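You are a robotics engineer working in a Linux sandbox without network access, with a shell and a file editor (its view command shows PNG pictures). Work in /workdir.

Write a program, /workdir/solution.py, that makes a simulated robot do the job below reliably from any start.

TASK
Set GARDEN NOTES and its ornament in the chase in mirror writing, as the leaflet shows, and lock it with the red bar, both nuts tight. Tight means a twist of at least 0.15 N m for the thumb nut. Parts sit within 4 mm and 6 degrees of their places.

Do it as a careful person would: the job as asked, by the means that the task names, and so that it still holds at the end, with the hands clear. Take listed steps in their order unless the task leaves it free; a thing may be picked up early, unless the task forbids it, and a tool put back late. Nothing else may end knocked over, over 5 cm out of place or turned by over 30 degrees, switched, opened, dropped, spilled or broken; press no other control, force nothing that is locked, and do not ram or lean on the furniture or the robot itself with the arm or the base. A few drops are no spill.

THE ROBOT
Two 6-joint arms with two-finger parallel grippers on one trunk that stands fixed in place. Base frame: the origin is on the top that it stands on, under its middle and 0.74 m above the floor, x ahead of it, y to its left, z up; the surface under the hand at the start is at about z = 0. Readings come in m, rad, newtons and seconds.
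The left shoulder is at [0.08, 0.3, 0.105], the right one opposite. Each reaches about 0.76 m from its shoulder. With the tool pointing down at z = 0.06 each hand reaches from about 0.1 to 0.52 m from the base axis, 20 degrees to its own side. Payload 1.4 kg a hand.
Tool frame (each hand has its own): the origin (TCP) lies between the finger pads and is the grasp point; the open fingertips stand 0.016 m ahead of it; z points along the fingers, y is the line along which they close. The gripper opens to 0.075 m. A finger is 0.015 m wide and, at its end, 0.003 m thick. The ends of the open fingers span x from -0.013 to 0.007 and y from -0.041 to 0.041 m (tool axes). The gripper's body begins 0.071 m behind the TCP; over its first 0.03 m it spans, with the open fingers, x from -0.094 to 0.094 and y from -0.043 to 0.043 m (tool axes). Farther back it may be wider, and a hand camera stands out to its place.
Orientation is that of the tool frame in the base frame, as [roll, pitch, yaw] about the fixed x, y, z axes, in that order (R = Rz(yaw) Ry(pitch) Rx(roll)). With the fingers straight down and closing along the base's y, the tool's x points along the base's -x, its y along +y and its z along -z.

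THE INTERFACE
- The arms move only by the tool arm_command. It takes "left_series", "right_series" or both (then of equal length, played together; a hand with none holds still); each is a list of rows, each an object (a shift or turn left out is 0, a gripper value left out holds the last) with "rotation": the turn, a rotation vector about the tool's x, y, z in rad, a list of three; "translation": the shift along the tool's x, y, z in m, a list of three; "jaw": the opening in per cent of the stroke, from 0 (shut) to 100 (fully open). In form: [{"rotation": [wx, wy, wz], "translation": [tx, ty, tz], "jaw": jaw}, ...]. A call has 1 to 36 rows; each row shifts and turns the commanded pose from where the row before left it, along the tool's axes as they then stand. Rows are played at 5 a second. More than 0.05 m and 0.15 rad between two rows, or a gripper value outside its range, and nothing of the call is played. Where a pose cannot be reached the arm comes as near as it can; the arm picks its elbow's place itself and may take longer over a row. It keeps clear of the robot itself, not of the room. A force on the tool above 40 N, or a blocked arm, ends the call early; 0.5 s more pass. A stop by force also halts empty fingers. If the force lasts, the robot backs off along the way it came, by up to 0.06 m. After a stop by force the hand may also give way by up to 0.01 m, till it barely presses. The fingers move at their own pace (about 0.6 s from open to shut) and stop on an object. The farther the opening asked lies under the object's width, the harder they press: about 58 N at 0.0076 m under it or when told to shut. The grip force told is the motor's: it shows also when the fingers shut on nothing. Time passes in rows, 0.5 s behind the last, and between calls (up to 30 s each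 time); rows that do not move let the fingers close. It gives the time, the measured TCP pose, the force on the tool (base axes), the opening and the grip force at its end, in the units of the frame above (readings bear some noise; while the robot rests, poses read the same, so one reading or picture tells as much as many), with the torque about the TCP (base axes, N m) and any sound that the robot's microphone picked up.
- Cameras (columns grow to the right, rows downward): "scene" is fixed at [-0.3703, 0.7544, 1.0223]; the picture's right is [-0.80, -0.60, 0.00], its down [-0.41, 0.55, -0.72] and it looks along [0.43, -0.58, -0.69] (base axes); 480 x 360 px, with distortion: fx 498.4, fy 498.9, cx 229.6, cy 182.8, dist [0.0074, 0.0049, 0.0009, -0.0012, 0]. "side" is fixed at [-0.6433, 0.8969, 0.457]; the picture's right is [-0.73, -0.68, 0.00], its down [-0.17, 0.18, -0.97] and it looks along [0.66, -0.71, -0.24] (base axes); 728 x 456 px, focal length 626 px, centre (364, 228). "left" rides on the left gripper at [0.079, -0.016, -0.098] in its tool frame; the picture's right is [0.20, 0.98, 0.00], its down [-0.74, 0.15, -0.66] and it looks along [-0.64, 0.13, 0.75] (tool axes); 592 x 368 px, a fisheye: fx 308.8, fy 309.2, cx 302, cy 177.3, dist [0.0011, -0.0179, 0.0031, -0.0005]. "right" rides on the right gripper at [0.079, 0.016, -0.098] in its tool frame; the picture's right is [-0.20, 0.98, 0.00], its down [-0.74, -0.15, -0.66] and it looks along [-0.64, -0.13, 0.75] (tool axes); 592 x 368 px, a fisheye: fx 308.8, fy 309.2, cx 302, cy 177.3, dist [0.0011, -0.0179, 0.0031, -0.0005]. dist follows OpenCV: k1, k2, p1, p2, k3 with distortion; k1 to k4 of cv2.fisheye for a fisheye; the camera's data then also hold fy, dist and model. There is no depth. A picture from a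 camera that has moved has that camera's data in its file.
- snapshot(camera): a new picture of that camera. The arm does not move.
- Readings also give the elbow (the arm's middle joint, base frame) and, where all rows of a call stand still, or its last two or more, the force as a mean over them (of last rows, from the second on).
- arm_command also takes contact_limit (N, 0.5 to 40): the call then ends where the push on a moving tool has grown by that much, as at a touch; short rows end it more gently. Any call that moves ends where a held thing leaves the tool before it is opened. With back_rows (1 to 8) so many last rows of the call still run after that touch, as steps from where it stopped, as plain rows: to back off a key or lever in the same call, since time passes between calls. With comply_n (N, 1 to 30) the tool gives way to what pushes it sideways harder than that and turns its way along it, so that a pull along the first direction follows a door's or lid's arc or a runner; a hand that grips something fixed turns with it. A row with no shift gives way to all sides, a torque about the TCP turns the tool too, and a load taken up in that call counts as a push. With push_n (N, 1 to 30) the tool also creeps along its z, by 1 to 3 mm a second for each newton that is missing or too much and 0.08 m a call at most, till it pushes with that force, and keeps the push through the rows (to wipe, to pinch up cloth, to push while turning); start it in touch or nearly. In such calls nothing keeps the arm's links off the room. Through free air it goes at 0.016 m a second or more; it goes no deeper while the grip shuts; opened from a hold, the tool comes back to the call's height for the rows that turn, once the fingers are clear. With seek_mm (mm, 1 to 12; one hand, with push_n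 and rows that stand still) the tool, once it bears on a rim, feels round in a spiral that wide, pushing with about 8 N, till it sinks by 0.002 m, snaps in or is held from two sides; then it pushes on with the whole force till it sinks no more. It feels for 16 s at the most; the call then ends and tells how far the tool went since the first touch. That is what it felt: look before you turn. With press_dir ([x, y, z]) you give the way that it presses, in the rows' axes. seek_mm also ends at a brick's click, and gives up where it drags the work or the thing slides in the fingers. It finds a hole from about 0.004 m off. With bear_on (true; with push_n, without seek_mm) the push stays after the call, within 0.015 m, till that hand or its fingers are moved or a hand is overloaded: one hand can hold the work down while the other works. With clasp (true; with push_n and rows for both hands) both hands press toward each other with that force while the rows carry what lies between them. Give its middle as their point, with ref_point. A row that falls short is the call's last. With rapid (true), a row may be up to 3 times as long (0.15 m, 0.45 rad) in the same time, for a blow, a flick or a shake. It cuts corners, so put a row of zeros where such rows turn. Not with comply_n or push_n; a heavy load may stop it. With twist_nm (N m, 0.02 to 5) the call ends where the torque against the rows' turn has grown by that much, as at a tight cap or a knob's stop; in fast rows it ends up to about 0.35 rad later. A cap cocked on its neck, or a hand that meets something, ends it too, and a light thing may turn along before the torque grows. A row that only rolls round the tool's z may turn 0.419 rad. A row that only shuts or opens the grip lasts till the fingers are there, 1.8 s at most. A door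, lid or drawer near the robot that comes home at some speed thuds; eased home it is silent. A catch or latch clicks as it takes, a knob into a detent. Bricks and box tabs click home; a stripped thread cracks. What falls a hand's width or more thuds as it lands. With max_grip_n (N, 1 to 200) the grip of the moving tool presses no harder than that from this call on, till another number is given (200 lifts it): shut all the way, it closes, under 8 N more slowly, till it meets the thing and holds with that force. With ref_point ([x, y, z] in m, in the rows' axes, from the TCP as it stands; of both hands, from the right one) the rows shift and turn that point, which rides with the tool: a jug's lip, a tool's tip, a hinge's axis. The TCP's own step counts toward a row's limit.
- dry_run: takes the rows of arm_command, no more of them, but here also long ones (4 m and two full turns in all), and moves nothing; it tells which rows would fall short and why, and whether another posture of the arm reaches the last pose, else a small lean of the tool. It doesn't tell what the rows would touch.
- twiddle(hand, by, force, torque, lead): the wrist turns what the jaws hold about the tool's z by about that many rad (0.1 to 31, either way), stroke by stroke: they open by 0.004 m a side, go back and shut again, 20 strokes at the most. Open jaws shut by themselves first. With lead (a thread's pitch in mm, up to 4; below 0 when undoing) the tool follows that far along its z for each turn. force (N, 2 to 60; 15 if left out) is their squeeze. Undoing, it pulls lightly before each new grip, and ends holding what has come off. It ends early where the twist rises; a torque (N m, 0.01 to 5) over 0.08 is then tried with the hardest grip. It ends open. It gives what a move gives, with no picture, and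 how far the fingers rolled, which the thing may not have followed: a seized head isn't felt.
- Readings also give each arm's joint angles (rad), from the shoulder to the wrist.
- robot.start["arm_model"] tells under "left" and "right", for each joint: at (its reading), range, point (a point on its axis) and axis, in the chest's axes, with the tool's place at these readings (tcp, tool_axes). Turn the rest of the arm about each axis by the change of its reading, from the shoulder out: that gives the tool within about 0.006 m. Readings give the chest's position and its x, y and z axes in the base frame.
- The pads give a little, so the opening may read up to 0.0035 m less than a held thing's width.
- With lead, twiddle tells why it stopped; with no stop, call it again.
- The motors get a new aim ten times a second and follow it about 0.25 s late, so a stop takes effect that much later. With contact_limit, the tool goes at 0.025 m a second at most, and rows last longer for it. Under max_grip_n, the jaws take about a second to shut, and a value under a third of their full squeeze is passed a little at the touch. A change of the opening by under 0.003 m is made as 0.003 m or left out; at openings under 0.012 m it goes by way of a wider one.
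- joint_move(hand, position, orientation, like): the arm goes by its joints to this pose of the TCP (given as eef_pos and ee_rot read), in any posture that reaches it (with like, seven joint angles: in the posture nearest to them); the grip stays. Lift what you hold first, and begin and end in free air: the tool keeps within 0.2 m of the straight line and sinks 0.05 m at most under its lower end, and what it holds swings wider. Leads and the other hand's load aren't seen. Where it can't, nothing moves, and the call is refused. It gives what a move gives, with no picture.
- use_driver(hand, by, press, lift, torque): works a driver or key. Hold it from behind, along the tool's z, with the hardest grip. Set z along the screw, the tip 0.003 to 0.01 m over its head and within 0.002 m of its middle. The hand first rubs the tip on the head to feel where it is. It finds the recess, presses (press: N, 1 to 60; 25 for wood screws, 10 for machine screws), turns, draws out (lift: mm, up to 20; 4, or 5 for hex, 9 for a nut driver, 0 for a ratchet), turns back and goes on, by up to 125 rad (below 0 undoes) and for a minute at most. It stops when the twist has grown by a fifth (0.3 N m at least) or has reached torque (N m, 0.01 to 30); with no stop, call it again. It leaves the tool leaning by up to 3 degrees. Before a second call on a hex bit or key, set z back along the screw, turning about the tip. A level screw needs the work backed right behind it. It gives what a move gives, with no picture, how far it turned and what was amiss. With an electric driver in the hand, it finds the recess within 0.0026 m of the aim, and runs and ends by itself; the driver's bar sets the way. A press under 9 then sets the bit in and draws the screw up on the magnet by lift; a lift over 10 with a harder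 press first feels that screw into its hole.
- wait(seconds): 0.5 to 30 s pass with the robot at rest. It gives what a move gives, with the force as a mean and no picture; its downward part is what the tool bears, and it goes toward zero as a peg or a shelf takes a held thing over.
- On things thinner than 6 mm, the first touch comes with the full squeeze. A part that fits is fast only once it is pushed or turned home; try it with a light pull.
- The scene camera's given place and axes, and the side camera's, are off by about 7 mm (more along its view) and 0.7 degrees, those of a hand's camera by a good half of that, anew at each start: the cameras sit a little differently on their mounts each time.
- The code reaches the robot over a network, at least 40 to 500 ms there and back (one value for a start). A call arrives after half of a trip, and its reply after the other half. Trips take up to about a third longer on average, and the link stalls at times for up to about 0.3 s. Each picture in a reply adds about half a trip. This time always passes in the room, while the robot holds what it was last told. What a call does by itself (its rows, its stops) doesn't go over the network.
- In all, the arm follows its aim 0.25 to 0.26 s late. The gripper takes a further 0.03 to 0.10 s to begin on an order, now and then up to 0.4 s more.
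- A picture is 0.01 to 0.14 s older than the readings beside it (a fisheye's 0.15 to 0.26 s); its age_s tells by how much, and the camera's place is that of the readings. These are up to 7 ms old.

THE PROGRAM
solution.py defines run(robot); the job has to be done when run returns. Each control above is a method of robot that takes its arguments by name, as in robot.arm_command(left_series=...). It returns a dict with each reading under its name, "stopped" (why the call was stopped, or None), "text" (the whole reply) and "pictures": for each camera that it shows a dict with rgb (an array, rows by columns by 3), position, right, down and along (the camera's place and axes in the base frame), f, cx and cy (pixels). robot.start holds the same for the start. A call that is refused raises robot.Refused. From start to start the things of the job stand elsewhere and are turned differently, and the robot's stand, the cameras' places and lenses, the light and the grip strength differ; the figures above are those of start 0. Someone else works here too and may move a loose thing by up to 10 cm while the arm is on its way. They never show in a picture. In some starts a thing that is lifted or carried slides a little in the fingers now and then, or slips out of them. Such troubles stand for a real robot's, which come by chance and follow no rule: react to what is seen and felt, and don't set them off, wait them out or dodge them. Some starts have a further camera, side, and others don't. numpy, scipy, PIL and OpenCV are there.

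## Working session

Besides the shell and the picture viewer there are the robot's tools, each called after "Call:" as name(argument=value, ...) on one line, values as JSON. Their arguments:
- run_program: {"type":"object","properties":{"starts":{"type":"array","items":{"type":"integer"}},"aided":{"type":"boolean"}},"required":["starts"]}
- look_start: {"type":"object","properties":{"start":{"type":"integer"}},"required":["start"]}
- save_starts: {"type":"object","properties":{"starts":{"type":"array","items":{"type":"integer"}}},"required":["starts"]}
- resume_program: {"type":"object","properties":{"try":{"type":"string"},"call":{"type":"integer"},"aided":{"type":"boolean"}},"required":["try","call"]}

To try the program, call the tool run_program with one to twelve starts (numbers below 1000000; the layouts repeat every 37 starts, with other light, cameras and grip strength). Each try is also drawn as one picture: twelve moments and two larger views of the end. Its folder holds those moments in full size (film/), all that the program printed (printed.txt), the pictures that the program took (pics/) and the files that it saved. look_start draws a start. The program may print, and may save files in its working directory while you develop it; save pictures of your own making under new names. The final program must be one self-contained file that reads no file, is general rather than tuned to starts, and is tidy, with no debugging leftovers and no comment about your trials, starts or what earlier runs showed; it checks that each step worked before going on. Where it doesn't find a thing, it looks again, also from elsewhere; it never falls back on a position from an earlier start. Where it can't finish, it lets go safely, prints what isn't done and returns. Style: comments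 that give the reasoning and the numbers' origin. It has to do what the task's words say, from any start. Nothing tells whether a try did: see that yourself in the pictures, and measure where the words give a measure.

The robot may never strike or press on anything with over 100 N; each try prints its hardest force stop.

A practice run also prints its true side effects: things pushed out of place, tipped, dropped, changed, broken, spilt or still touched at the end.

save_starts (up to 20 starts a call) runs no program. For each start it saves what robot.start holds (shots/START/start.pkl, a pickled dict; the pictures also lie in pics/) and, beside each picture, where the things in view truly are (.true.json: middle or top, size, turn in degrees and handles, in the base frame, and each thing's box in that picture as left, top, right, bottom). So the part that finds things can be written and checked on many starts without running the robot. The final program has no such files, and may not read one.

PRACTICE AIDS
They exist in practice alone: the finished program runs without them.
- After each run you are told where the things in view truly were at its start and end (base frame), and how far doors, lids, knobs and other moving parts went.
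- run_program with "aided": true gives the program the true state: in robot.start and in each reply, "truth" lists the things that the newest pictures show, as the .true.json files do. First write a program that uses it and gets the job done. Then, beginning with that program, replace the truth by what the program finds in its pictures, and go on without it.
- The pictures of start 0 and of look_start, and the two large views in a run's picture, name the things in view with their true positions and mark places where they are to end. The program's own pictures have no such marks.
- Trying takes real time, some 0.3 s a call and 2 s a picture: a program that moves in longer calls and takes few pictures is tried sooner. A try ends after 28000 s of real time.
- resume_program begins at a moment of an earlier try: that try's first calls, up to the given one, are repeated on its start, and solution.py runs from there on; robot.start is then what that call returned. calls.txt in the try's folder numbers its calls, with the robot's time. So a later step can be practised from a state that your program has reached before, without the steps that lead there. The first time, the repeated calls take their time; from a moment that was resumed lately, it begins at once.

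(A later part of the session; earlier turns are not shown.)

Call:
run_program(starts=[111,121,142,120,129,146,127,137,133,144,125,112])

```text
start 111: the program ran to its end; ended at 183 s after 74 calls; force stops 0; side effects: none; picture: runs/022_start111/film.png
truly, at the start (base frame, m): type chase middle [0.375, -0.03, 0.013], turned -90.0 degrees; spacing stick middle [0.314, 0.156, 0.007], turned 1.0 degrees; letter g block middle [0.253, -0.224, 0.012], turned -4.0 degrees; letter a block middle [0.477, 0.105, 0.012], turned 167.0 degrees; letter r block middle [0.124, -0.184, 0.012], turned 136.0 degrees; letter d block middle [0.185, 0.041, 0.012], turned -117.0 degrees; letter e block middle [0.271, 0.222, 0.012], turned 113.0 degrees; letter n block middle [0.421, -0.417, 0.012], turned -118.0 degrees; spacing stick middle [0.332, 0.347, 0.007], turned 173.0 degrees; letter n block middle [0.118, -0.011, 0.012], turned 47.0 degrees; letter o block middle [0.497, -0.15, 0.012], turned -58.0 degrees; letter t block middle [0.423, 0.239, 0.012], turned -170.0 degrees; letter e block middle [0.397, -0.163, 0.012], turned -150.0 degrees; letter s block middle [0.123, -0.074, 0.012], turned -45.0 degrees; leaf block middle [0.242, -0.083, 0.012], turned 63.0 degrees; spacing stick middle [0.457, -0.273, 0.007], turned -78.0 degrees
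truly, at the end (base frame, m): type chase middle [0.375, -0.03, 0.013], turned -90.0 degrees; spacing stick middle [0.314, 0.156, 0.007], turned 1.0 degrees; letter g block middle [0.253, -0.224, 0.012], turned -4.0 degrees; letter a block middle [0.477, 0.105, 0.012], turned 167.0 degrees; letter r block middle [0.124, -0.184, 0.012], turned 136.0 degrees; letter d block middle [0.187, 0.032, 0.012], turned -112.0 degrees; letter e block middle [0.271, 0.222, 0.012], turned 113.0 degrees; letter n block middle [0.282, 0.102, 0.012], turned 0.0 degrees; spacing stick middle [0.332, 0.347, 0.007], turned 173.0 degrees; letter n block middle [0.118, -0.011, 0.012], turned 47.0 degrees; letter o block middle [0.497, -0.15, 0.012], turned -58.0 degrees; letter t block middle [0.423, 0.239, 0.012], turned -170.0 degrees; letter e block middle [0.397, -0.163, 0.012], turned -150.0 degrees; letter s block middle [0.123, -0.074, 0.012], turned -45.0 degrees; leaf block middle [0.242, -0.083, 0.012], turned 63.0 degrees; spacing stick middle [0.461, -0.275, 0.007], turned -77.0 degrees
[58] survey t 141 things 19 unsure [] missing [] wall -443

start 121: the program ran to its end; ended at 255 s after 98 calls; force stops 0; side effects: none; picture: runs/022_start121/film.png
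truly, at the start (base frame, m): type chase middle [0.356, 0.018, 0.013], turned -87.0 degrees; spacing stick middle [0.296, 0.226, 0.007], turned 109.0 degrees; letter g block middle [0.215, -0.178, 0.012], turned 29.0 degrees; letter a block middle [0.491, 0.072, 0.012], turned -116.0 degrees; letter r block middle [0.177, -0.105, 0.012], turned -16.0 degrees; letter d block middle [0.183, 0.153, 0.012], turned 134.0 degrees; letter e block middle [0.407, 0.165, 0.012], turned 113.0 degrees; letter n block middle [0.469, -0.19, 0.012], turned 65.0 degrees; spacing stick middle [0.196, 0.38, 0.007], turned -37.0 degrees; letter n block middle [0.565, 0.248, 0.012], turned 71.0 degrees; letter o block middle [0.198, -0.405, 0.012], turned -86.0 degrees; letter t block middle [0.179, 0.061, 0.012], turned -68.0 degrees; letter e block middle [0.16, -0.211, 0.012], turned -140.0 degrees; letter s block middle [0.385, -0.122, 0.012], turned -35.0 degrees; leaf block middle [0.155, 0.271, 0.012], turned -58.0 degrees; spacing stick middle [0.255, -0.298, 0.007], turned 179.0 degrees
truly, at the end (base frame, m): type chase middle [0.356, 0.018, 0.013], turned -87.0 degrees; spacing stick middle [0.296, 0.226, 0.007], turned 109.0 degrees; letter g block middle [0.215, -0.178, 0.012], turned 29.0 degrees; letter a block middle [0.491, 0.072, 0.012], turned -116.0 degrees; letter r block middle [0.177, -0.105, 0.012], turned -16.0 degrees; letter d block middle [0.183, 0.153, 0.012], turned 134.0 degrees; letter e block middle [0.407, 0.165, 0.012], turned 113.0 degrees; letter n block middle [0.251, 0.154, 0.012], turned 60.0 degrees; spacing stick middle [0.196, 0.38, 0.007], turned -37.0 degrees; letter n block middle [0.627, 0.231, 0.012], turned 75.0 degrees; letter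 o block middle [0.254, -0.245, 0.012], turned -59.0 degrees; letter t block middle [0.179, 0.061, 0.012], turned -68.0 degrees; letter e block middle [0.16, -0.211, 0.012], turned -140.0 degrees; letter s block middle [0.385, -0.122, 0.012], turned -35.0 degrees; leaf block middle [0.155, 0.271, 0.012], turned -58.0 degrees; spacing stick middle [0.255, -0.298, 0.007], turned 179.0 degrees
[58] survey t 149 things 20 unsure [] missing [] wall -437
[61] N the N is not where it was

start 142: the program ran to its end; ended at 217 s after 93 calls; force stops 0; side effects: none; picture: runs/022_start142/film.png
truly, at the start (base frame, m): type chase middle [0.375, -0.03, 0.013], turned -90.0 degrees; spacing stick middle [0.376, 0.288, 0.007], turned -180.0 degrees; letter g block middle [0.317, -0.202, 0.012], turned 167.0 degrees; letter a block middle [0.35, 0.204, 0.012], turned -42.0 degrees; letter r block middle [0.359, -0.301, 0.012], turned -61.0 degrees; letter d block middle [0.226, 0.35, 0.012], turned -136.0 degrees; letter e block middle [0.171, -0.048, 0.012], turned -100.0 degrees; letter n block middle [0.387, -0.179, 0.012], turned 50.0 degrees; spacing stick middle [0.381, 0.367, 0.007], turned 26.0 degrees; letter n block middle [0.201, 0.201, 0.012], turned 44.0 degrees; letter o block middle [0.403, 0.143, 0.012], turned 177.0 degrees; letter t block middle [0.463, 0.118, 0.012], turned 0.0 degrees; letter e block middle [0.228, -0.232, 0.012], turned -127.0 degrees; letter s block middle [0.227, -0.139, 0.012], turned 38.0 degrees; leaf block middle [0.594, 0.143, 0.012], turned 103.0 degrees; spacing stick middle [0.395, -0.391, 0.007], turned -158.0 degrees
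truly, at the end (base frame, m): type chase middle [0.375, -0.03, 0.013], turned -90.0 degrees; spacing stick middle [0.376, 0.288, 0.007], turned -180.0 degrees; letter g block middle [0.317, -0.202, 0.012], turned 167.0 degrees; letter a block middle [0.35, 0.204, 0.012], turned -42.0 degrees; letter r block middle [0.359, -0.301, 0.012], turned -61.0 degrees; letter d block middle [0.226, 0.35, 0.012], turned -136.0 degrees; letter e block middle [0.171, -0.048, 0.012], turned -100.0 degrees; letter n block middle [0.387, -0.179, 0.012], turned 50.0 degrees; spacing stick middle [0.381, 0.367, 0.007], turned 26.0 degrees; letter n block middle [0.201, 0.201, 0.012], turned 44.0 degrees; letter o block middle [0.403, 0.143, 0.012], turned 177.0 degrees; letter t block middle [0.463, 0.118, 0.012], turned 0.0 degrees; letter e block middle [0.228, -0.232, 0.012], turned -127.0 degrees; letter s block middle [0.227, -0.139, 0.012], turned 38.0 degrees; leaf block middle [0.346, 0.107, 0.012], turned 1.0 degrees; spacing stick middle [0.395, -0.391, 0.007], turned -158.0 degrees
[46] survey t 114 things 19 unsure [] missing [] wall -447
[61] leaf something is in the way, 3 mm too high
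[67] leaf something is in the way, 3 mm too high

start 120: the program ran to its end; ended at 164 s after 53 calls; force stops 0; side effects: none; picture: runs/022_start120/film.png
truly, at the start (base frame, m): type chase middle [0.375, -0.03, 0.013], turned -90.0 degrees; spacing stick middle [0.364, 0.255, 0.007], turned 5.0 degrees; letter g block middle [0.269, -0.178, 0.012], turned 93.0 degrees; letter a block middle [0.317, 0.137, 0.012], turned 3.0 degrees; letter r block middle [0.253, -0.083, 0.012], turned 164.0 degrees; letter d block middle [0.262, 0.164, 0.012], turned 70.0 degrees; letter e block middle [0.196, 0.13, 0.012], turned 23.0 degrees; letter n block middle [0.36, -0.315, 0.012], turned -168.0 degrees; spacing stick middle [0.353, 0.351, 0.007], turned -19.0 degrees; letter n block middle [0.455, 0.191, 0.012], turned 27.0 degrees; letter o block middle [0.336, -0.23, 0.012], turned -112.0 degrees; letter t block middle [0.391, 0.201, 0.012], turned 19.0 degrees; letter e block middle [0.154, -0.104, 0.012], turned -5.0 degrees; letter s block middle [0.166, -0.189, 0.012], turned 149.0 degrees; leaf block middle [0.202, 0.218, 0.012], turned -81.0 degrees; spacing stick middle [0.342, -0.383, 0.007], turned -173.0 degrees
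truly, at the end (base frame, m): type chase middle [0.375, -0.03, 0.013], turned -90.0 degrees; spacing stick middle [0.364, 0.255, 0.007], turned 5.0 degrees; letter g block middle [0.269, -0.178, 0.012], turned 93.0 degrees; letter a block middle [0.317, 0.137, 0.012], turned 3.0 degrees; letter r block middle [0.253, -0.083, 0.012], turned 164.0 degrees; letter d block middle [0.262, 0.164, 0.012], turned 70.0 degrees; letter e block middle [0.196, 0.13, 0.012], turned 23.0 degrees; letter n block middle [0.36, -0.315, 0.012], turned -168.0 degrees; spacing stick middle [0.353, 0.351, 0.007], turned -19.0 degrees; letter n block middle [0.455, 0.191, 0.012], turned 27.0 degrees; letter o block middle [0.336, -0.23, 0.012], turned -112.0 degrees; letter t block middle [0.391, 0.201, 0.012], turned 19.0 degrees; letter e block middle [0.154, -0.104, 0.012], turned -5.0 degrees; letter s block middle [0.166, -0.189, 0.012], turned 149.0 degrees; leaf block middle [0.202, 0.218, 0.012], turned -81.0 degrees; spacing stick middle [0.342, -0.383, 0.007], turned -173.0 degrees
[52] survey t 154 things 20 unsure ['E'] missing [] wall -443

start 129: the program ran to its end; ended at 248 s after 104 calls; force stops 0; side effects: none; picture: runs/022_start129/film.png
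truly, at the start (base frame, m): type chase middle [0.373, -0.046, 0.013], turned 78.0 degrees; spacing stick middle [0.341, 0.245, 0.007], turned 5.0 degrees; letter g block middle [0.418, -0.208, 0.012], turned 77.0 degrees; letter a block middle [0.379, 0.112, 0.012], turned 87.0 degrees; letter r block middle [0.285, -0.247, 0.012], turned 50.0 degrees; letter d block middle [0.122, -0.068, 0.012], turned -147.0 degrees; letter e block middle [0.122, 0.135, 0.012], turned 179.0 degrees; letter n block middle [0.358, -0.311, 0.012], turned 84.0 degrees; spacing stick middle [0.395, 0.332, 0.007], turned -2.0 degrees; letter n block middle [0.158, 0.25, 0.012], turned 68.0 degrees; letter o block middle [0.348, -0.391, 0.012], turned -165.0 degrees; letter t block middle [0.507, 0.258, 0.012], turned -146.0 degrees; letter e block middle [0.103, -0.124, 0.012], turned -85.0 degrees; letter s block middle [0.224, -0.187, 0.012], turned 7.0 degrees; leaf block middle [0.239, 0.171, 0.012], turned -166.0 degrees; spacing stick middle [0.135, -0.265, 0.007], turned -92.0 degrees
truly, at the end (base frame, m): type chase middle [0.373, -0.046, 0.013], turned 78.0 degrees; spacing stick middle [0.341, 0.245, 0.007], turned 5.0 degrees; letter g block middle [0.418, -0.208, 0.012], turned 77.0 degrees; letter a block middle [0.379, 0.112, 0.012], turned 87.0 degrees; letter r block middle [0.285, -0.247, 0.012], turned 50.0 degrees; letter d block middle [0.122, -0.068, 0.012], turned -147.0 degrees; letter e block middle [0.122, 0.135, 0.012], turned 179.0 degrees; letter n block middle [0.357, -0.311, 0.012], turned 85.0 degrees; spacing stick middle [0.395, 0.332, 0.007], turned -2.0 degrees; letter n block middle [0.158, 0.25, 0.012], turned 68.0 degrees; letter o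 block middle [0.358, -0.421, 0.012], turned 171.0 degrees; letter t block middle [0.507, 0.258, 0.012], turned -146.0 degrees; letter e block middle [0.103, -0.124, 0.012], turned -85.0 degrees; letter s block middle [0.224, -0.187, 0.012], turned 7.0 degrees; leaf block middle [0.239, 0.171, 0.012], turned -166.0 degrees; spacing stick middle [0.242, -0.287, 0.007], turned 150.0 degrees
[50] survey t 128 things 19 unsure [] missing [] wall -441
[88] O the jaws missed the O
[92] O the O is not where it was
[102] O something is in the way, 8 mm too high

start 146: the program ran to its end; ended at 222 s after 112 calls; force stops 0; side effects: none; picture: runs/022_start146/film.png
truly, at the start (base frame, m): type chase middle [0.265, -0.099, 0.013], turned -2.0 degrees; spacing stick middle [0.305, 0.159, 0.007], turned 16.0 degrees; letter g block middle [0.326, -0.223, 0.012], turned 100.0 degrees; letter a block middle [0.083, 0.042, 0.012], turned 178.0 degrees; letter r block middle [0.338, -0.299, 0.012], turned 127.0 degrees; letter d block middle [0.112, 0.218, 0.012], turned -11.0 degrees; letter e block middle [0.333, 0.043, 0.012], turned -120.0 degrees; letter n block middle [0.189, -0.329, 0.012], turned -49.0 degrees; spacing stick middle [0.366, 0.283, 0.007], turned 3.0 degrees; letter n block middle [0.124, 0.095, 0.012], turned 78.0 degrees; letter o block middle [0.122, -0.377, 0.012], turned 171.0 degrees; letter t block middle [0.356, 0.221, 0.012], turned 98.0 degrees; letter e block middle [0.393, 0.029, 0.012], turned 12.0 degrees; letter s block middle [0.398, -0.142, 0.012], turned -130.0 degrees; leaf block middle [0.022, 0.103, 0.012], turned 142.0 degrees; spacing stick middle [0.276, -0.355, 0.007], turned 95.0 degrees
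truly, at the end (base frame, m): type chase middle [0.265, -0.099, 0.013], turned -2.0 degrees; spacing stick middle [0.305, 0.159, 0.007], turned 16.0 degrees; letter g block middle [0.326, -0.223, 0.012], turned 100.0 degrees; letter a block middle [0.083, 0.042, 0.012], turned 178.0 degrees; letter r block middle [0.338, -0.299, 0.012], turned 127.0 degrees; letter d block middle [0.112, 0.218, 0.012], turned -11.0 degrees; letter e block middle [0.333, 0.043, 0.012], turned -120.0 degrees; letter n block middle [0.189, -0.329, 0.012], turned -49.0 degrees; spacing stick middle [0.366, 0.283, 0.007], turned 3.0 degrees; letter n block middle [0.124, 0.095, 0.012], turned 78.0 degrees; letter o block middle [0.122, -0.377, 0.012], turned 171.0 degrees; letter t block middle [0.356, 0.221, 0.012], turned 98.0 degrees; letter e block middle [0.393, 0.029, 0.012], turned 12.0 degrees; letter s block middle [0.398, -0.142, 0.012], turned -130.0 degrees; leaf block middle [0.022, 0.103, 0.012], turned 142.0 degrees; spacing stick middle [0.276, -0.355, 0.007], turned 95.0 degrees
[58] survey t 156 things 20 unsure ['leaf'] missing [] wall -500
[75] O the right hand stays 14 mm short
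[92] O the right hand stays 14 mm short
[110] O the right hand stays 26 mm short

start 127: the program ran to its end; ended at 387 s after 132 calls; force stops 0; side effects: none; picture: runs/022_start127/film.png
truly, at the start (base frame, m): type chase middle [0.375, -0.438, 0.013], turned -100.0 degrees; spacing stick middle [0.447, -0.159, 0.007], turned 3.0 degrees; letter g block middle [0.155, -0.266, 0.012], turned -90.0 degrees; letter a block middle [0.485, -0.278, 0.012], turned -168.0 degrees; letter r block middle [0.121, -0.447, 0.012], turned 33.0 degrees; letter d block middle [0.323, -0.149, 0.012], turned -178.0 degrees; letter e block middle [0.207, -0.21, 0.012], turned 118.0 degrees; letter n block middle [0.256, -0.693, 0.012], turned 158.0 degrees; spacing stick middle [0.193, -0.043, 0.007], turned 159.0 degrees; letter n block middle [0.308, -0.018, 0.012], turned 162.0 degrees; letter o block middle [0.347, -0.607, 0.012], turned -164.0 degrees; letter t block middle [0.405, -0.29, 0.012], turned -156.0 degrees; letter e block middle [0.312, -0.265, 0.012], turned 131.0 degrees; letter s block middle [0.479, -0.618, 0.012], turned -170.0 degrees; leaf block middle [0.215, -0.402, 0.012], turned 19.0 degrees; spacing stick middle [0.435, -0.707, 0.007], turned 20.0 degrees
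truly, at the end (base frame, m): type chase middle [0.375, -0.438, 0.013], turned -100.0 degrees; spacing stick middle [0.447, -0.159, 0.007], turned 3.0 degrees; letter g block middle [0.392, -0.582, 0.012], turned 28.0 degrees; letter a block middle [0.485, -0.278, 0.012], turned -168.0 degrees; letter r block middle [0.121, -0.447, 0.012], turned 33.0 degrees; letter d block middle [0.323, -0.149, 0.012], turned -178.0 degrees; letter e block middle [0.207, -0.21, 0.012], turned 118.0 degrees; letter n block middle [0.256, -0.693, 0.012], turned 158.0 degrees; spacing stick middle [0.193, -0.043, 0.007], turned 159.0 degrees; letter n block middle [0.308, -0.018, 0.012], turned 162.0 degrees; letter o block middle [0.347, -0.607, 0.012], turned -164.0 degrees; letter t block middle [0.405, -0.29, 0.012], turned -156.0 degrees; letter e block middle [0.312, -0.265, 0.012], turned 131.0 degrees; letter s block middle [0.479, -0.618, 0.012], turned -170.0 degrees; leaf block middle [0.215, -0.402, 0.012], turned 19.0 degrees; spacing stick middle [0.215, -0.336, 0.007], turned -152.0 degrees
[98] survey t 297 things 21 unsure ['leaf', 'leaf', 'S', 'N'] missing ['S', 'N'] wall -844

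start 137: the program ran to its end; ended at 229 s after 83 calls; force stops 0; side effects: none; picture: runs/022_start137/film.png
truly, at the start (base frame, m): type chase middle [0.395, -0.173, 0.013], turned -94.0 degrees; spacing stick middle [0.343, 0.146, 0.007], turned 4.0 degrees; letter g block middle [0.399, -0.441, 0.012], turned -25.0 degrees; letter a block middle [0.141, 0.068, 0.012], turned 20.0 degrees; letter r block middle [0.133, -0.233, 0.012], turned -16.0 degrees; letter d block middle [0.187, 0.147, 0.012], turned 52.0 degrees; letter e block middle [0.318, 0.094, 0.012], turned 145.0 degrees; letter n block middle [0.288, -0.344, 0.012], turned 139.0 degrees; spacing stick middle [0.4, 0.266, 0.007], turned -170.0 degrees; letter n block middle [0.18, -0.013, 0.012], turned -16.0 degrees; letter o block middle [0.53, -0.467, 0.012], turned -154.0 degrees; letter t block middle [0.495, 0.121, 0.012], turned 74.0 degrees; letter e block middle [0.237, -0.182, 0.012], turned -148.0 degrees; letter s block middle [0.153, -0.109, 0.012], turned 13.0 degrees; leaf block middle [0.547, 0.175, 0.012], turned -151.0 degrees; spacing stick middle [0.208, -0.409, 0.007], turned 80.0 degrees
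truly, at the end (base frame, m): type chase middle [0.395, -0.173, 0.013], turned -94.0 degrees; spacing stick middle [0.343, 0.146, 0.007], turned 4.0 degrees; letter g block middle [0.399, -0.441, 0.012], turned -25.0 degrees; letter a block middle [0.141, 0.068, 0.012], turned 20.0 degrees; letter r block middle [0.133, -0.233, 0.012], turned -16.0 degrees; letter d block middle [0.187, 0.147, 0.012], turned 52.0 degrees; letter e block middle [0.318, 0.094, 0.012], turned 145.0 degrees; letter n block middle [0.288, -0.344, 0.012], turned 139.0 degrees; spacing stick middle [0.4, 0.266, 0.007], turned -170.0 degrees; letter n block middle [0.18, -0.013, 0.012], turned -16.0 degrees; letter o block middle [0.436, -0.318, 0.012], turned 0.0 degrees; letter t block middle [0.495, 0.121, 0.012], turned 74.0 degrees; letter e block middle [0.237, -0.182, 0.012], turned -148.0 degrees; letter s block middle [0.153, -0.109, 0.012], turned 13.0 degrees; leaf block middle [0.547, 0.175, 0.012], turned -151.0 degrees; spacing stick middle [0.208, -0.409, 0.007], turned 80.0 degrees
[48] survey t 131 things 19 unsure [] missing [] wall -541
[59] O the jaws missed the O
[63] O the O is not where it was

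start 133: the program ran to its end; ended at 364 s after 126 calls; force stops 0; side effects: none; picture: runs/022_start133/film.png
truly, at the start (base frame, m): type chase middle [0.363, -0.242, 0.013], turned -84.0 degrees; spacing stick middle [0.353, 0.057, 0.007], turned 10.0 degrees; letter g block middle [0.218, -0.29, 0.012], turned 168.0 degrees; letter a block middle [0.288, -0.034, 0.012], turned -107.0 degrees; letter r block middle [0.487, -0.464, 0.012], turned -170.0 degrees; letter d block middle [0.437, -0.047, 0.012], turned -118.0 degrees; letter e block middle [0.49, -0.036, 0.012], turned 167.0 degrees; letter n block middle [0.491, -0.395, 0.012], turned -157.0 degrees; spacing stick middle [0.36, 0.11, 0.007], turned 0.0 degrees; letter n block middle [0.266, 0.171, 0.012], turned 172.0 degrees; letter o block middle [0.38, -0.524, 0.012], turned -71.0 degrees; letter t block middle [0.346, -0.026, 0.012], turned -86.0 degrees; letter e block middle [0.219, -0.373, 0.012], turned 24.0 degrees; letter s block middle [0.442, -0.588, 0.012], turned -26.0 degrees; leaf block middle [0.347, -0.098, 0.012], turned -158.0 degrees; spacing stick middle [0.144, -0.469, 0.007], turned -70.0 degrees
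truly, at the end (base frame, m): type chase middle [0.363, -0.242, 0.013], turned -84.0 degrees; spacing stick middle [0.353, 0.057, 0.007], turned 10.0 degrees; letter g block middle [0.218, -0.29, 0.012], turned 168.0 degrees; letter a block middle [0.288, -0.034, 0.012], turned -107.0 degrees; letter r block middle [0.487, -0.464, 0.012], turned -170.0 degrees; letter d block middle [0.437, -0.047, 0.012], turned -118.0 degrees; letter e block middle [0.49, -0.036, 0.012], turned 167.0 degrees; letter n block middle [0.491, -0.395, 0.012], turned -157.0 degrees; spacing stick middle [0.36, 0.11, 0.007], turned 0.0 degrees; letter n block middle [0.266, 0.171, 0.012], turned 172.0 degrees; letter o block middle [0.38, -0.524, 0.012], turned -71.0 degrees; letter t block middle [0.346, -0.026, 0.012], turned -86.0 degrees; letter e block middle [0.219, -0.373, 0.012], turned 24.0 degrees; letter s block middle [0.41, -0.458, 0.012], turned -1.0 degrees; leaf block middle [0.347, -0.098, 0.012], turned -158.0 degrees; spacing stick middle [0.144, -0.469, 0.007], turned -70.0 degrees
[88] survey t 263 things 18 unsure [] missing ['stick'] wall -646

start 144: the program ran to its end; ended at 190 s after 71 calls; force stops 0; side effects: none; picture: runs/022_start144/film.png
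truly, at the start (base frame, m): type chase middle [0.402, -0.066, 0.013], turned 178.0 degrees; spacing stick middle [0.444, 0.263, 0.007], turned -176.0 degrees; letter g block middle [0.376, -0.239, 0.012], turned -176.0 degrees; letter a block middle [0.442, 0.121, 0.012], turned 90.0 degrees; letter r block middle [0.388, 0.078, 0.012], turned -33.0 degrees; letter d block middle [0.126, 0.136, 0.012], turned -62.0 degrees; letter e block middle [0.315, 0.07, 0.012], turned 69.0 degrees; letter n block middle [0.249, -0.221, 0.012], turned 156.0 degrees; spacing stick middle [0.414, 0.357, 0.007], turned 11.0 degrees; letter n block middle [0.153, -0.058, 0.012], turned -134.0 degrees; letter o block middle [0.314, -0.347, 0.012], turned -36.0 degrees; letter t block middle [0.18, 0.369, 0.012], turned 33.0 degrees; letter e block middle [0.242, -0.02, 0.012], turned 15.0 degrees; letter s block middle [0.148, -0.217, 0.012], turned -158.0 degrees; leaf block middle [0.253, 0.145, 0.012], turned 99.0 degrees; spacing stick middle [0.463, -0.347, 0.007], turned -101.0 degrees
truly, at the end (base frame, m): type chase middle [0.402, -0.066, 0.013], turned 178.0 degrees; spacing stick middle [0.444, 0.263, 0.007], turned -176.0 degrees; letter g block middle [0.376, -0.239, 0.012], turned -176.0 degrees; letter a block middle [0.442, 0.121, 0.012], turned 90.0 degrees; letter r block middle [0.388, 0.078, 0.012], turned -33.0 degrees; letter d block middle [0.126, 0.136, 0.012], turned -62.0 degrees; letter e block middle [0.315, 0.07, 0.012], turned 69.0 degrees; letter n block middle [0.249, -0.221, 0.012], turned 156.0 degrees; spacing stick middle [0.414, 0.357, 0.007], turned 11.0 degrees; letter n block middle [0.153, -0.058, 0.012], turned -134.0 degrees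; letter o block middle [0.314, -0.347, 0.012], turned -36.0 degrees; letter t block middle [0.18, 0.369, 0.012], turned 33.0 degrees; letter e block middle [0.242, -0.02, 0.012], turned 15.0 degrees; letter s block middle [0.148, -0.217, 0.012], turned -158.0 degrees; leaf block middle [0.253, 0.145, 0.012], turned 99.0 degrees; spacing stick middle [0.463, -0.347, 0.007], turned -101.0 degrees
[70] survey t 178 things 19 unsure [] missing [] wall -446

start 125: the program ran to its end; ended at 149 s after 61 calls; force stops 0; side effects: none; picture: runs/022_start125/film.png
truly, at the start (base frame, m): type chase middle [0.392, 0.006, 0.013], turned -83.0 degrees; spacing stick middle [0.45, 0.233, 0.007], turned -159.0 degrees; letter g block middle [0.121, -0.164, 0.012], turned 81.0 degrees; letter a block middle [0.255, 0.086, 0.012], turned -132.0 degrees; letter r block middle [0.176, -0.178, 0.012], turned 167.0 degrees; letter d block middle [0.302, 0.339, 0.012], turned 111.0 degrees; letter e block middle [0.342, -0.16, 0.012], turned 1.0 degrees; letter n block middle [0.342, -0.358, 0.012], turned 10.0 degrees; spacing stick middle [0.149, 0.169, 0.007], turned -115.0 degrees; letter n block middle [0.315, 0.248, 0.012], turned 108.0 degrees; letter o block middle [0.53, -0.382, 0.012], turned 85.0 degrees; letter t block middle [0.331, 0.147, 0.012], turned 64.0 degrees; letter e block middle [0.308, -0.234, 0.012], turned -104.0 degrees; letter s block middle [0.41, -0.139, 0.012], turned -95.0 degrees; leaf block middle [0.409, -0.2, 0.012], turned 101.0 degrees; spacing stick middle [0.328, -0.278, 0.007], turned 2.0 degrees
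truly, at the end (base frame, m): type chase middle [0.392, 0.006, 0.013], turned -83.0 degrees; spacing stick middle [0.45, 0.233, 0.007], turned -159.0 degrees; letter g block middle [0.121, -0.164, 0.012], turned 81.0 degrees; letter a block middle [0.255, 0.086, 0.012], turned -132.0 degrees; letter r block middle [0.176, -0.178, 0.012], turned 167.0 degrees; letter d block middle [0.302, 0.339, 0.012], turned 111.0 degrees; letter e block middle [0.342, -0.16, 0.012], turned 1.0 degrees; letter n block middle [0.342, -0.358, 0.012], turned 10.0 degrees; spacing stick middle [0.149, 0.169, 0.007], turned -115.0 degrees; letter n block middle [0.315, 0.248, 0.012], turned 108.0 degrees; letter o block middle [0.439, -0.32, 0.012], turned 90.0 degrees; letter t block middle [0.331, 0.147, 0.012], turned 64.0 degrees; letter e block middle [0.308, -0.234, 0.012], turned -104.0 degrees; letter s block middle [0.41, -0.139, 0.012], turned -95.0 degrees; leaf block middle [0.409, -0.2, 0.012], turned 101.0 degrees; spacing stick middle [0.328, -0.278, 0.007], turned 2.0 degrees
[42] survey t 104 things 20 unsure ['E'] missing [] wall -443

start 112: the program ran to its end; ended at 220 s after 75 calls; force stops 0; side effects: none; picture: runs/022_start112/film.png
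truly, at the start (base frame, m): type chase middle [0.416, -0.032, 0.013], turned -93.0 degrees; spacing stick middle [0.266, 0.218, 0.007], turned 11.0 degrees; letter g block middle [0.108, 0.068, 0.012], turned -13.0 degrees; letter a block middle [0.485, 0.305, 0.012], turned -135.0 degrees; letter r block middle [0.196, -0.22, 0.012], turned 91.0 degrees; letter d block middle [0.125, 0.005, 0.012], turned 126.0 degrees; letter e block middle [0.289, 0.059, 0.012], turned 13.0 degrees; letter n block middle [0.347, -0.193, 0.012], turned 35.0 degrees; spacing stick middle [0.309, 0.332, 0.007], turned 37.0 degrees; letter n block middle [0.466, 0.195, 0.012], turned -150.0 degrees; letter o block middle [0.26, -0.375, 0.012], turned -5.0 degrees; letter t block middle [0.309, 0.135, 0.012], turned -91.0 degrees; letter e block middle [0.408, -0.209, 0.012], turned 95.0 degrees; letter s block middle [0.19, -0.152, 0.012], turned -168.0 degrees; leaf block middle [0.395, 0.116, 0.012], turned -175.0 degrees; spacing stick middle [0.504, -0.362, 0.007], turned 150.0 degrees
truly, at the end (base frame, m): type chase middle [0.416, -0.032, 0.013], turned -93.0 degrees; spacing stick middle [0.266, 0.218, 0.007], turned 11.0 degrees; letter g block middle [0.108, 0.068, 0.012], turned -13.0 degrees; letter a block middle [0.485, 0.305, 0.012], turned -135.0 degrees; letter r block middle [0.196, -0.22, 0.012], turned 91.0 degrees; letter d block middle [0.125, 0.005, 0.012], turned 126.0 degrees; letter e block middle [0.289, 0.059, 0.012], turned 13.0 degrees; letter n block middle [0.347, -0.193, 0.012], turned 35.0 degrees; spacing stick middle [0.309, 0.332, 0.007], turned 37.0 degrees; letter n block middle [0.466, 0.195, 0.012], turned -150.0 degrees; letter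 o block middle [0.26, -0.375, 0.012], turned -5.0 degrees; letter t block middle [0.309, 0.135, 0.012], turned -91.0 degrees; letter e block middle [0.408, -0.209, 0.012], turned 95.0 degrees; letter s block middle [0.19, -0.152, 0.012], turned -168.0 degrees; leaf block middle [0.395, 0.116, 0.012], turned -175.0 degrees; spacing stick middle [0.504, -0.362, 0.007], turned 150.0 degrees
[74] survey t 208 things 19 unsure [] missing [] wall -443
```

```bash
cd /workdir; wc -l src/*.py; ls runs | tail -5; ls runs/022* | head -30; cat dev/build.sh; cat dev/hard.py
```

```text
    82 src/a_head.py
    31 src/b_glyphs.py
   102 src/c_parts.py
   131 src/d_kin.py
   153 src/e_view.py
   210 src/f_world.py
   120 src/g_find.py
   158 src/h_move.py
   199 src/i_look.py
   219 src/j_plan.py
   217 src/k_hand.py
   354 src/l_job.py
  1976 total
022_start133
022_start137
022_start142
022_start144
022_start146
runs/022_start111:
calls.txt
ck00.pkl
film
film.png
log.txt
looks.pkl
pics
printed.txt
solution.py

runs/022_start112:
calls.txt
ck00.pkl
film
film.png
log.txt
looks.pkl
pics
printed.txt
solution.py

runs/022_start120:
calls.txt
ck00.pkl
film
film.png
log.txt
looks.pkl
pics
#!/bin/bash
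# build.sh -> clean solution.py ; build.sh x [python lines] -> with logging
cd /workdir; cat src/*.py > solution.py
if [ "$1" = x ]; then cat dev/reg.py dev/xlib.py >> solution.py; shift; for l in "$@"; do echo "$l" >> solution.py; done; fi
python3 -m py_compile solution.py && rm -rf __pycache__
def run(robot):
    job,places=Job(robot),layout();R=job.scene.robot
    try:
        job.prepare();job.survey(["chase"]+[p.kind for p in places],30);job.sound_wall();sc=job.scene
        open('ck00.pkl','wb').write(dumps((job,R.n),True))
        print('survey t %.0f things %d unsure %s missing %s wall %.0f'%(R.t,len(sc.things),[t.kind for t in sc.things if not t.sure],job.missing(["chase"]+[p.kind for p in places]),sc.wall()*1e3))
        L=[]
        for t in sc.loose():
            if t.sure:
                room=Room(sc,t);L.append((min(room.taking(a,t.kind,t.pose,g)[0] for a in sc.arms for g in grips_on(t.kind)),t))
        L.sort(key=lambda e:-e[0]);note('HARD',[(t.kind,round(c,1)) for c,t in L[:5]])
        for c,t in L[:2]:
            if c<2.5 or c>30 or t.pose[1,3]>.42: continue
            place=[p for p in places if p.kind==t.kind][0];job.banned.clear()
            for k in range(3):
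                try:
                    for a in sc.arms: job.free_hand(a)
                    t=min(job.find(place.kind),key=lambda u:length((u.pose-t.pose)[:2,3]))
                    m=Room(sc,t).next_move(t,job.finals(Room(sc),place),job.at(place),job.banned)
                    if m.cost>35: print('too dear',t.kind,m.cost);break
                    job.take(m)
                    if m.spot is None:
                        job.carry(m.arm,job.at(place,0,0,CARRY/MM-FLOOR));job.free_hand(m.arm)
                    else: job.put_down(m.arm,m.spot)
                    break
                except Trouble as e: print(t.kind,e)
    except Trouble as e: print('Stopped',e)
    except Cap: print('cap')
    job.withdraw();note('END t %.0f real %.0f'%(R.t,time.time()-T0))
```

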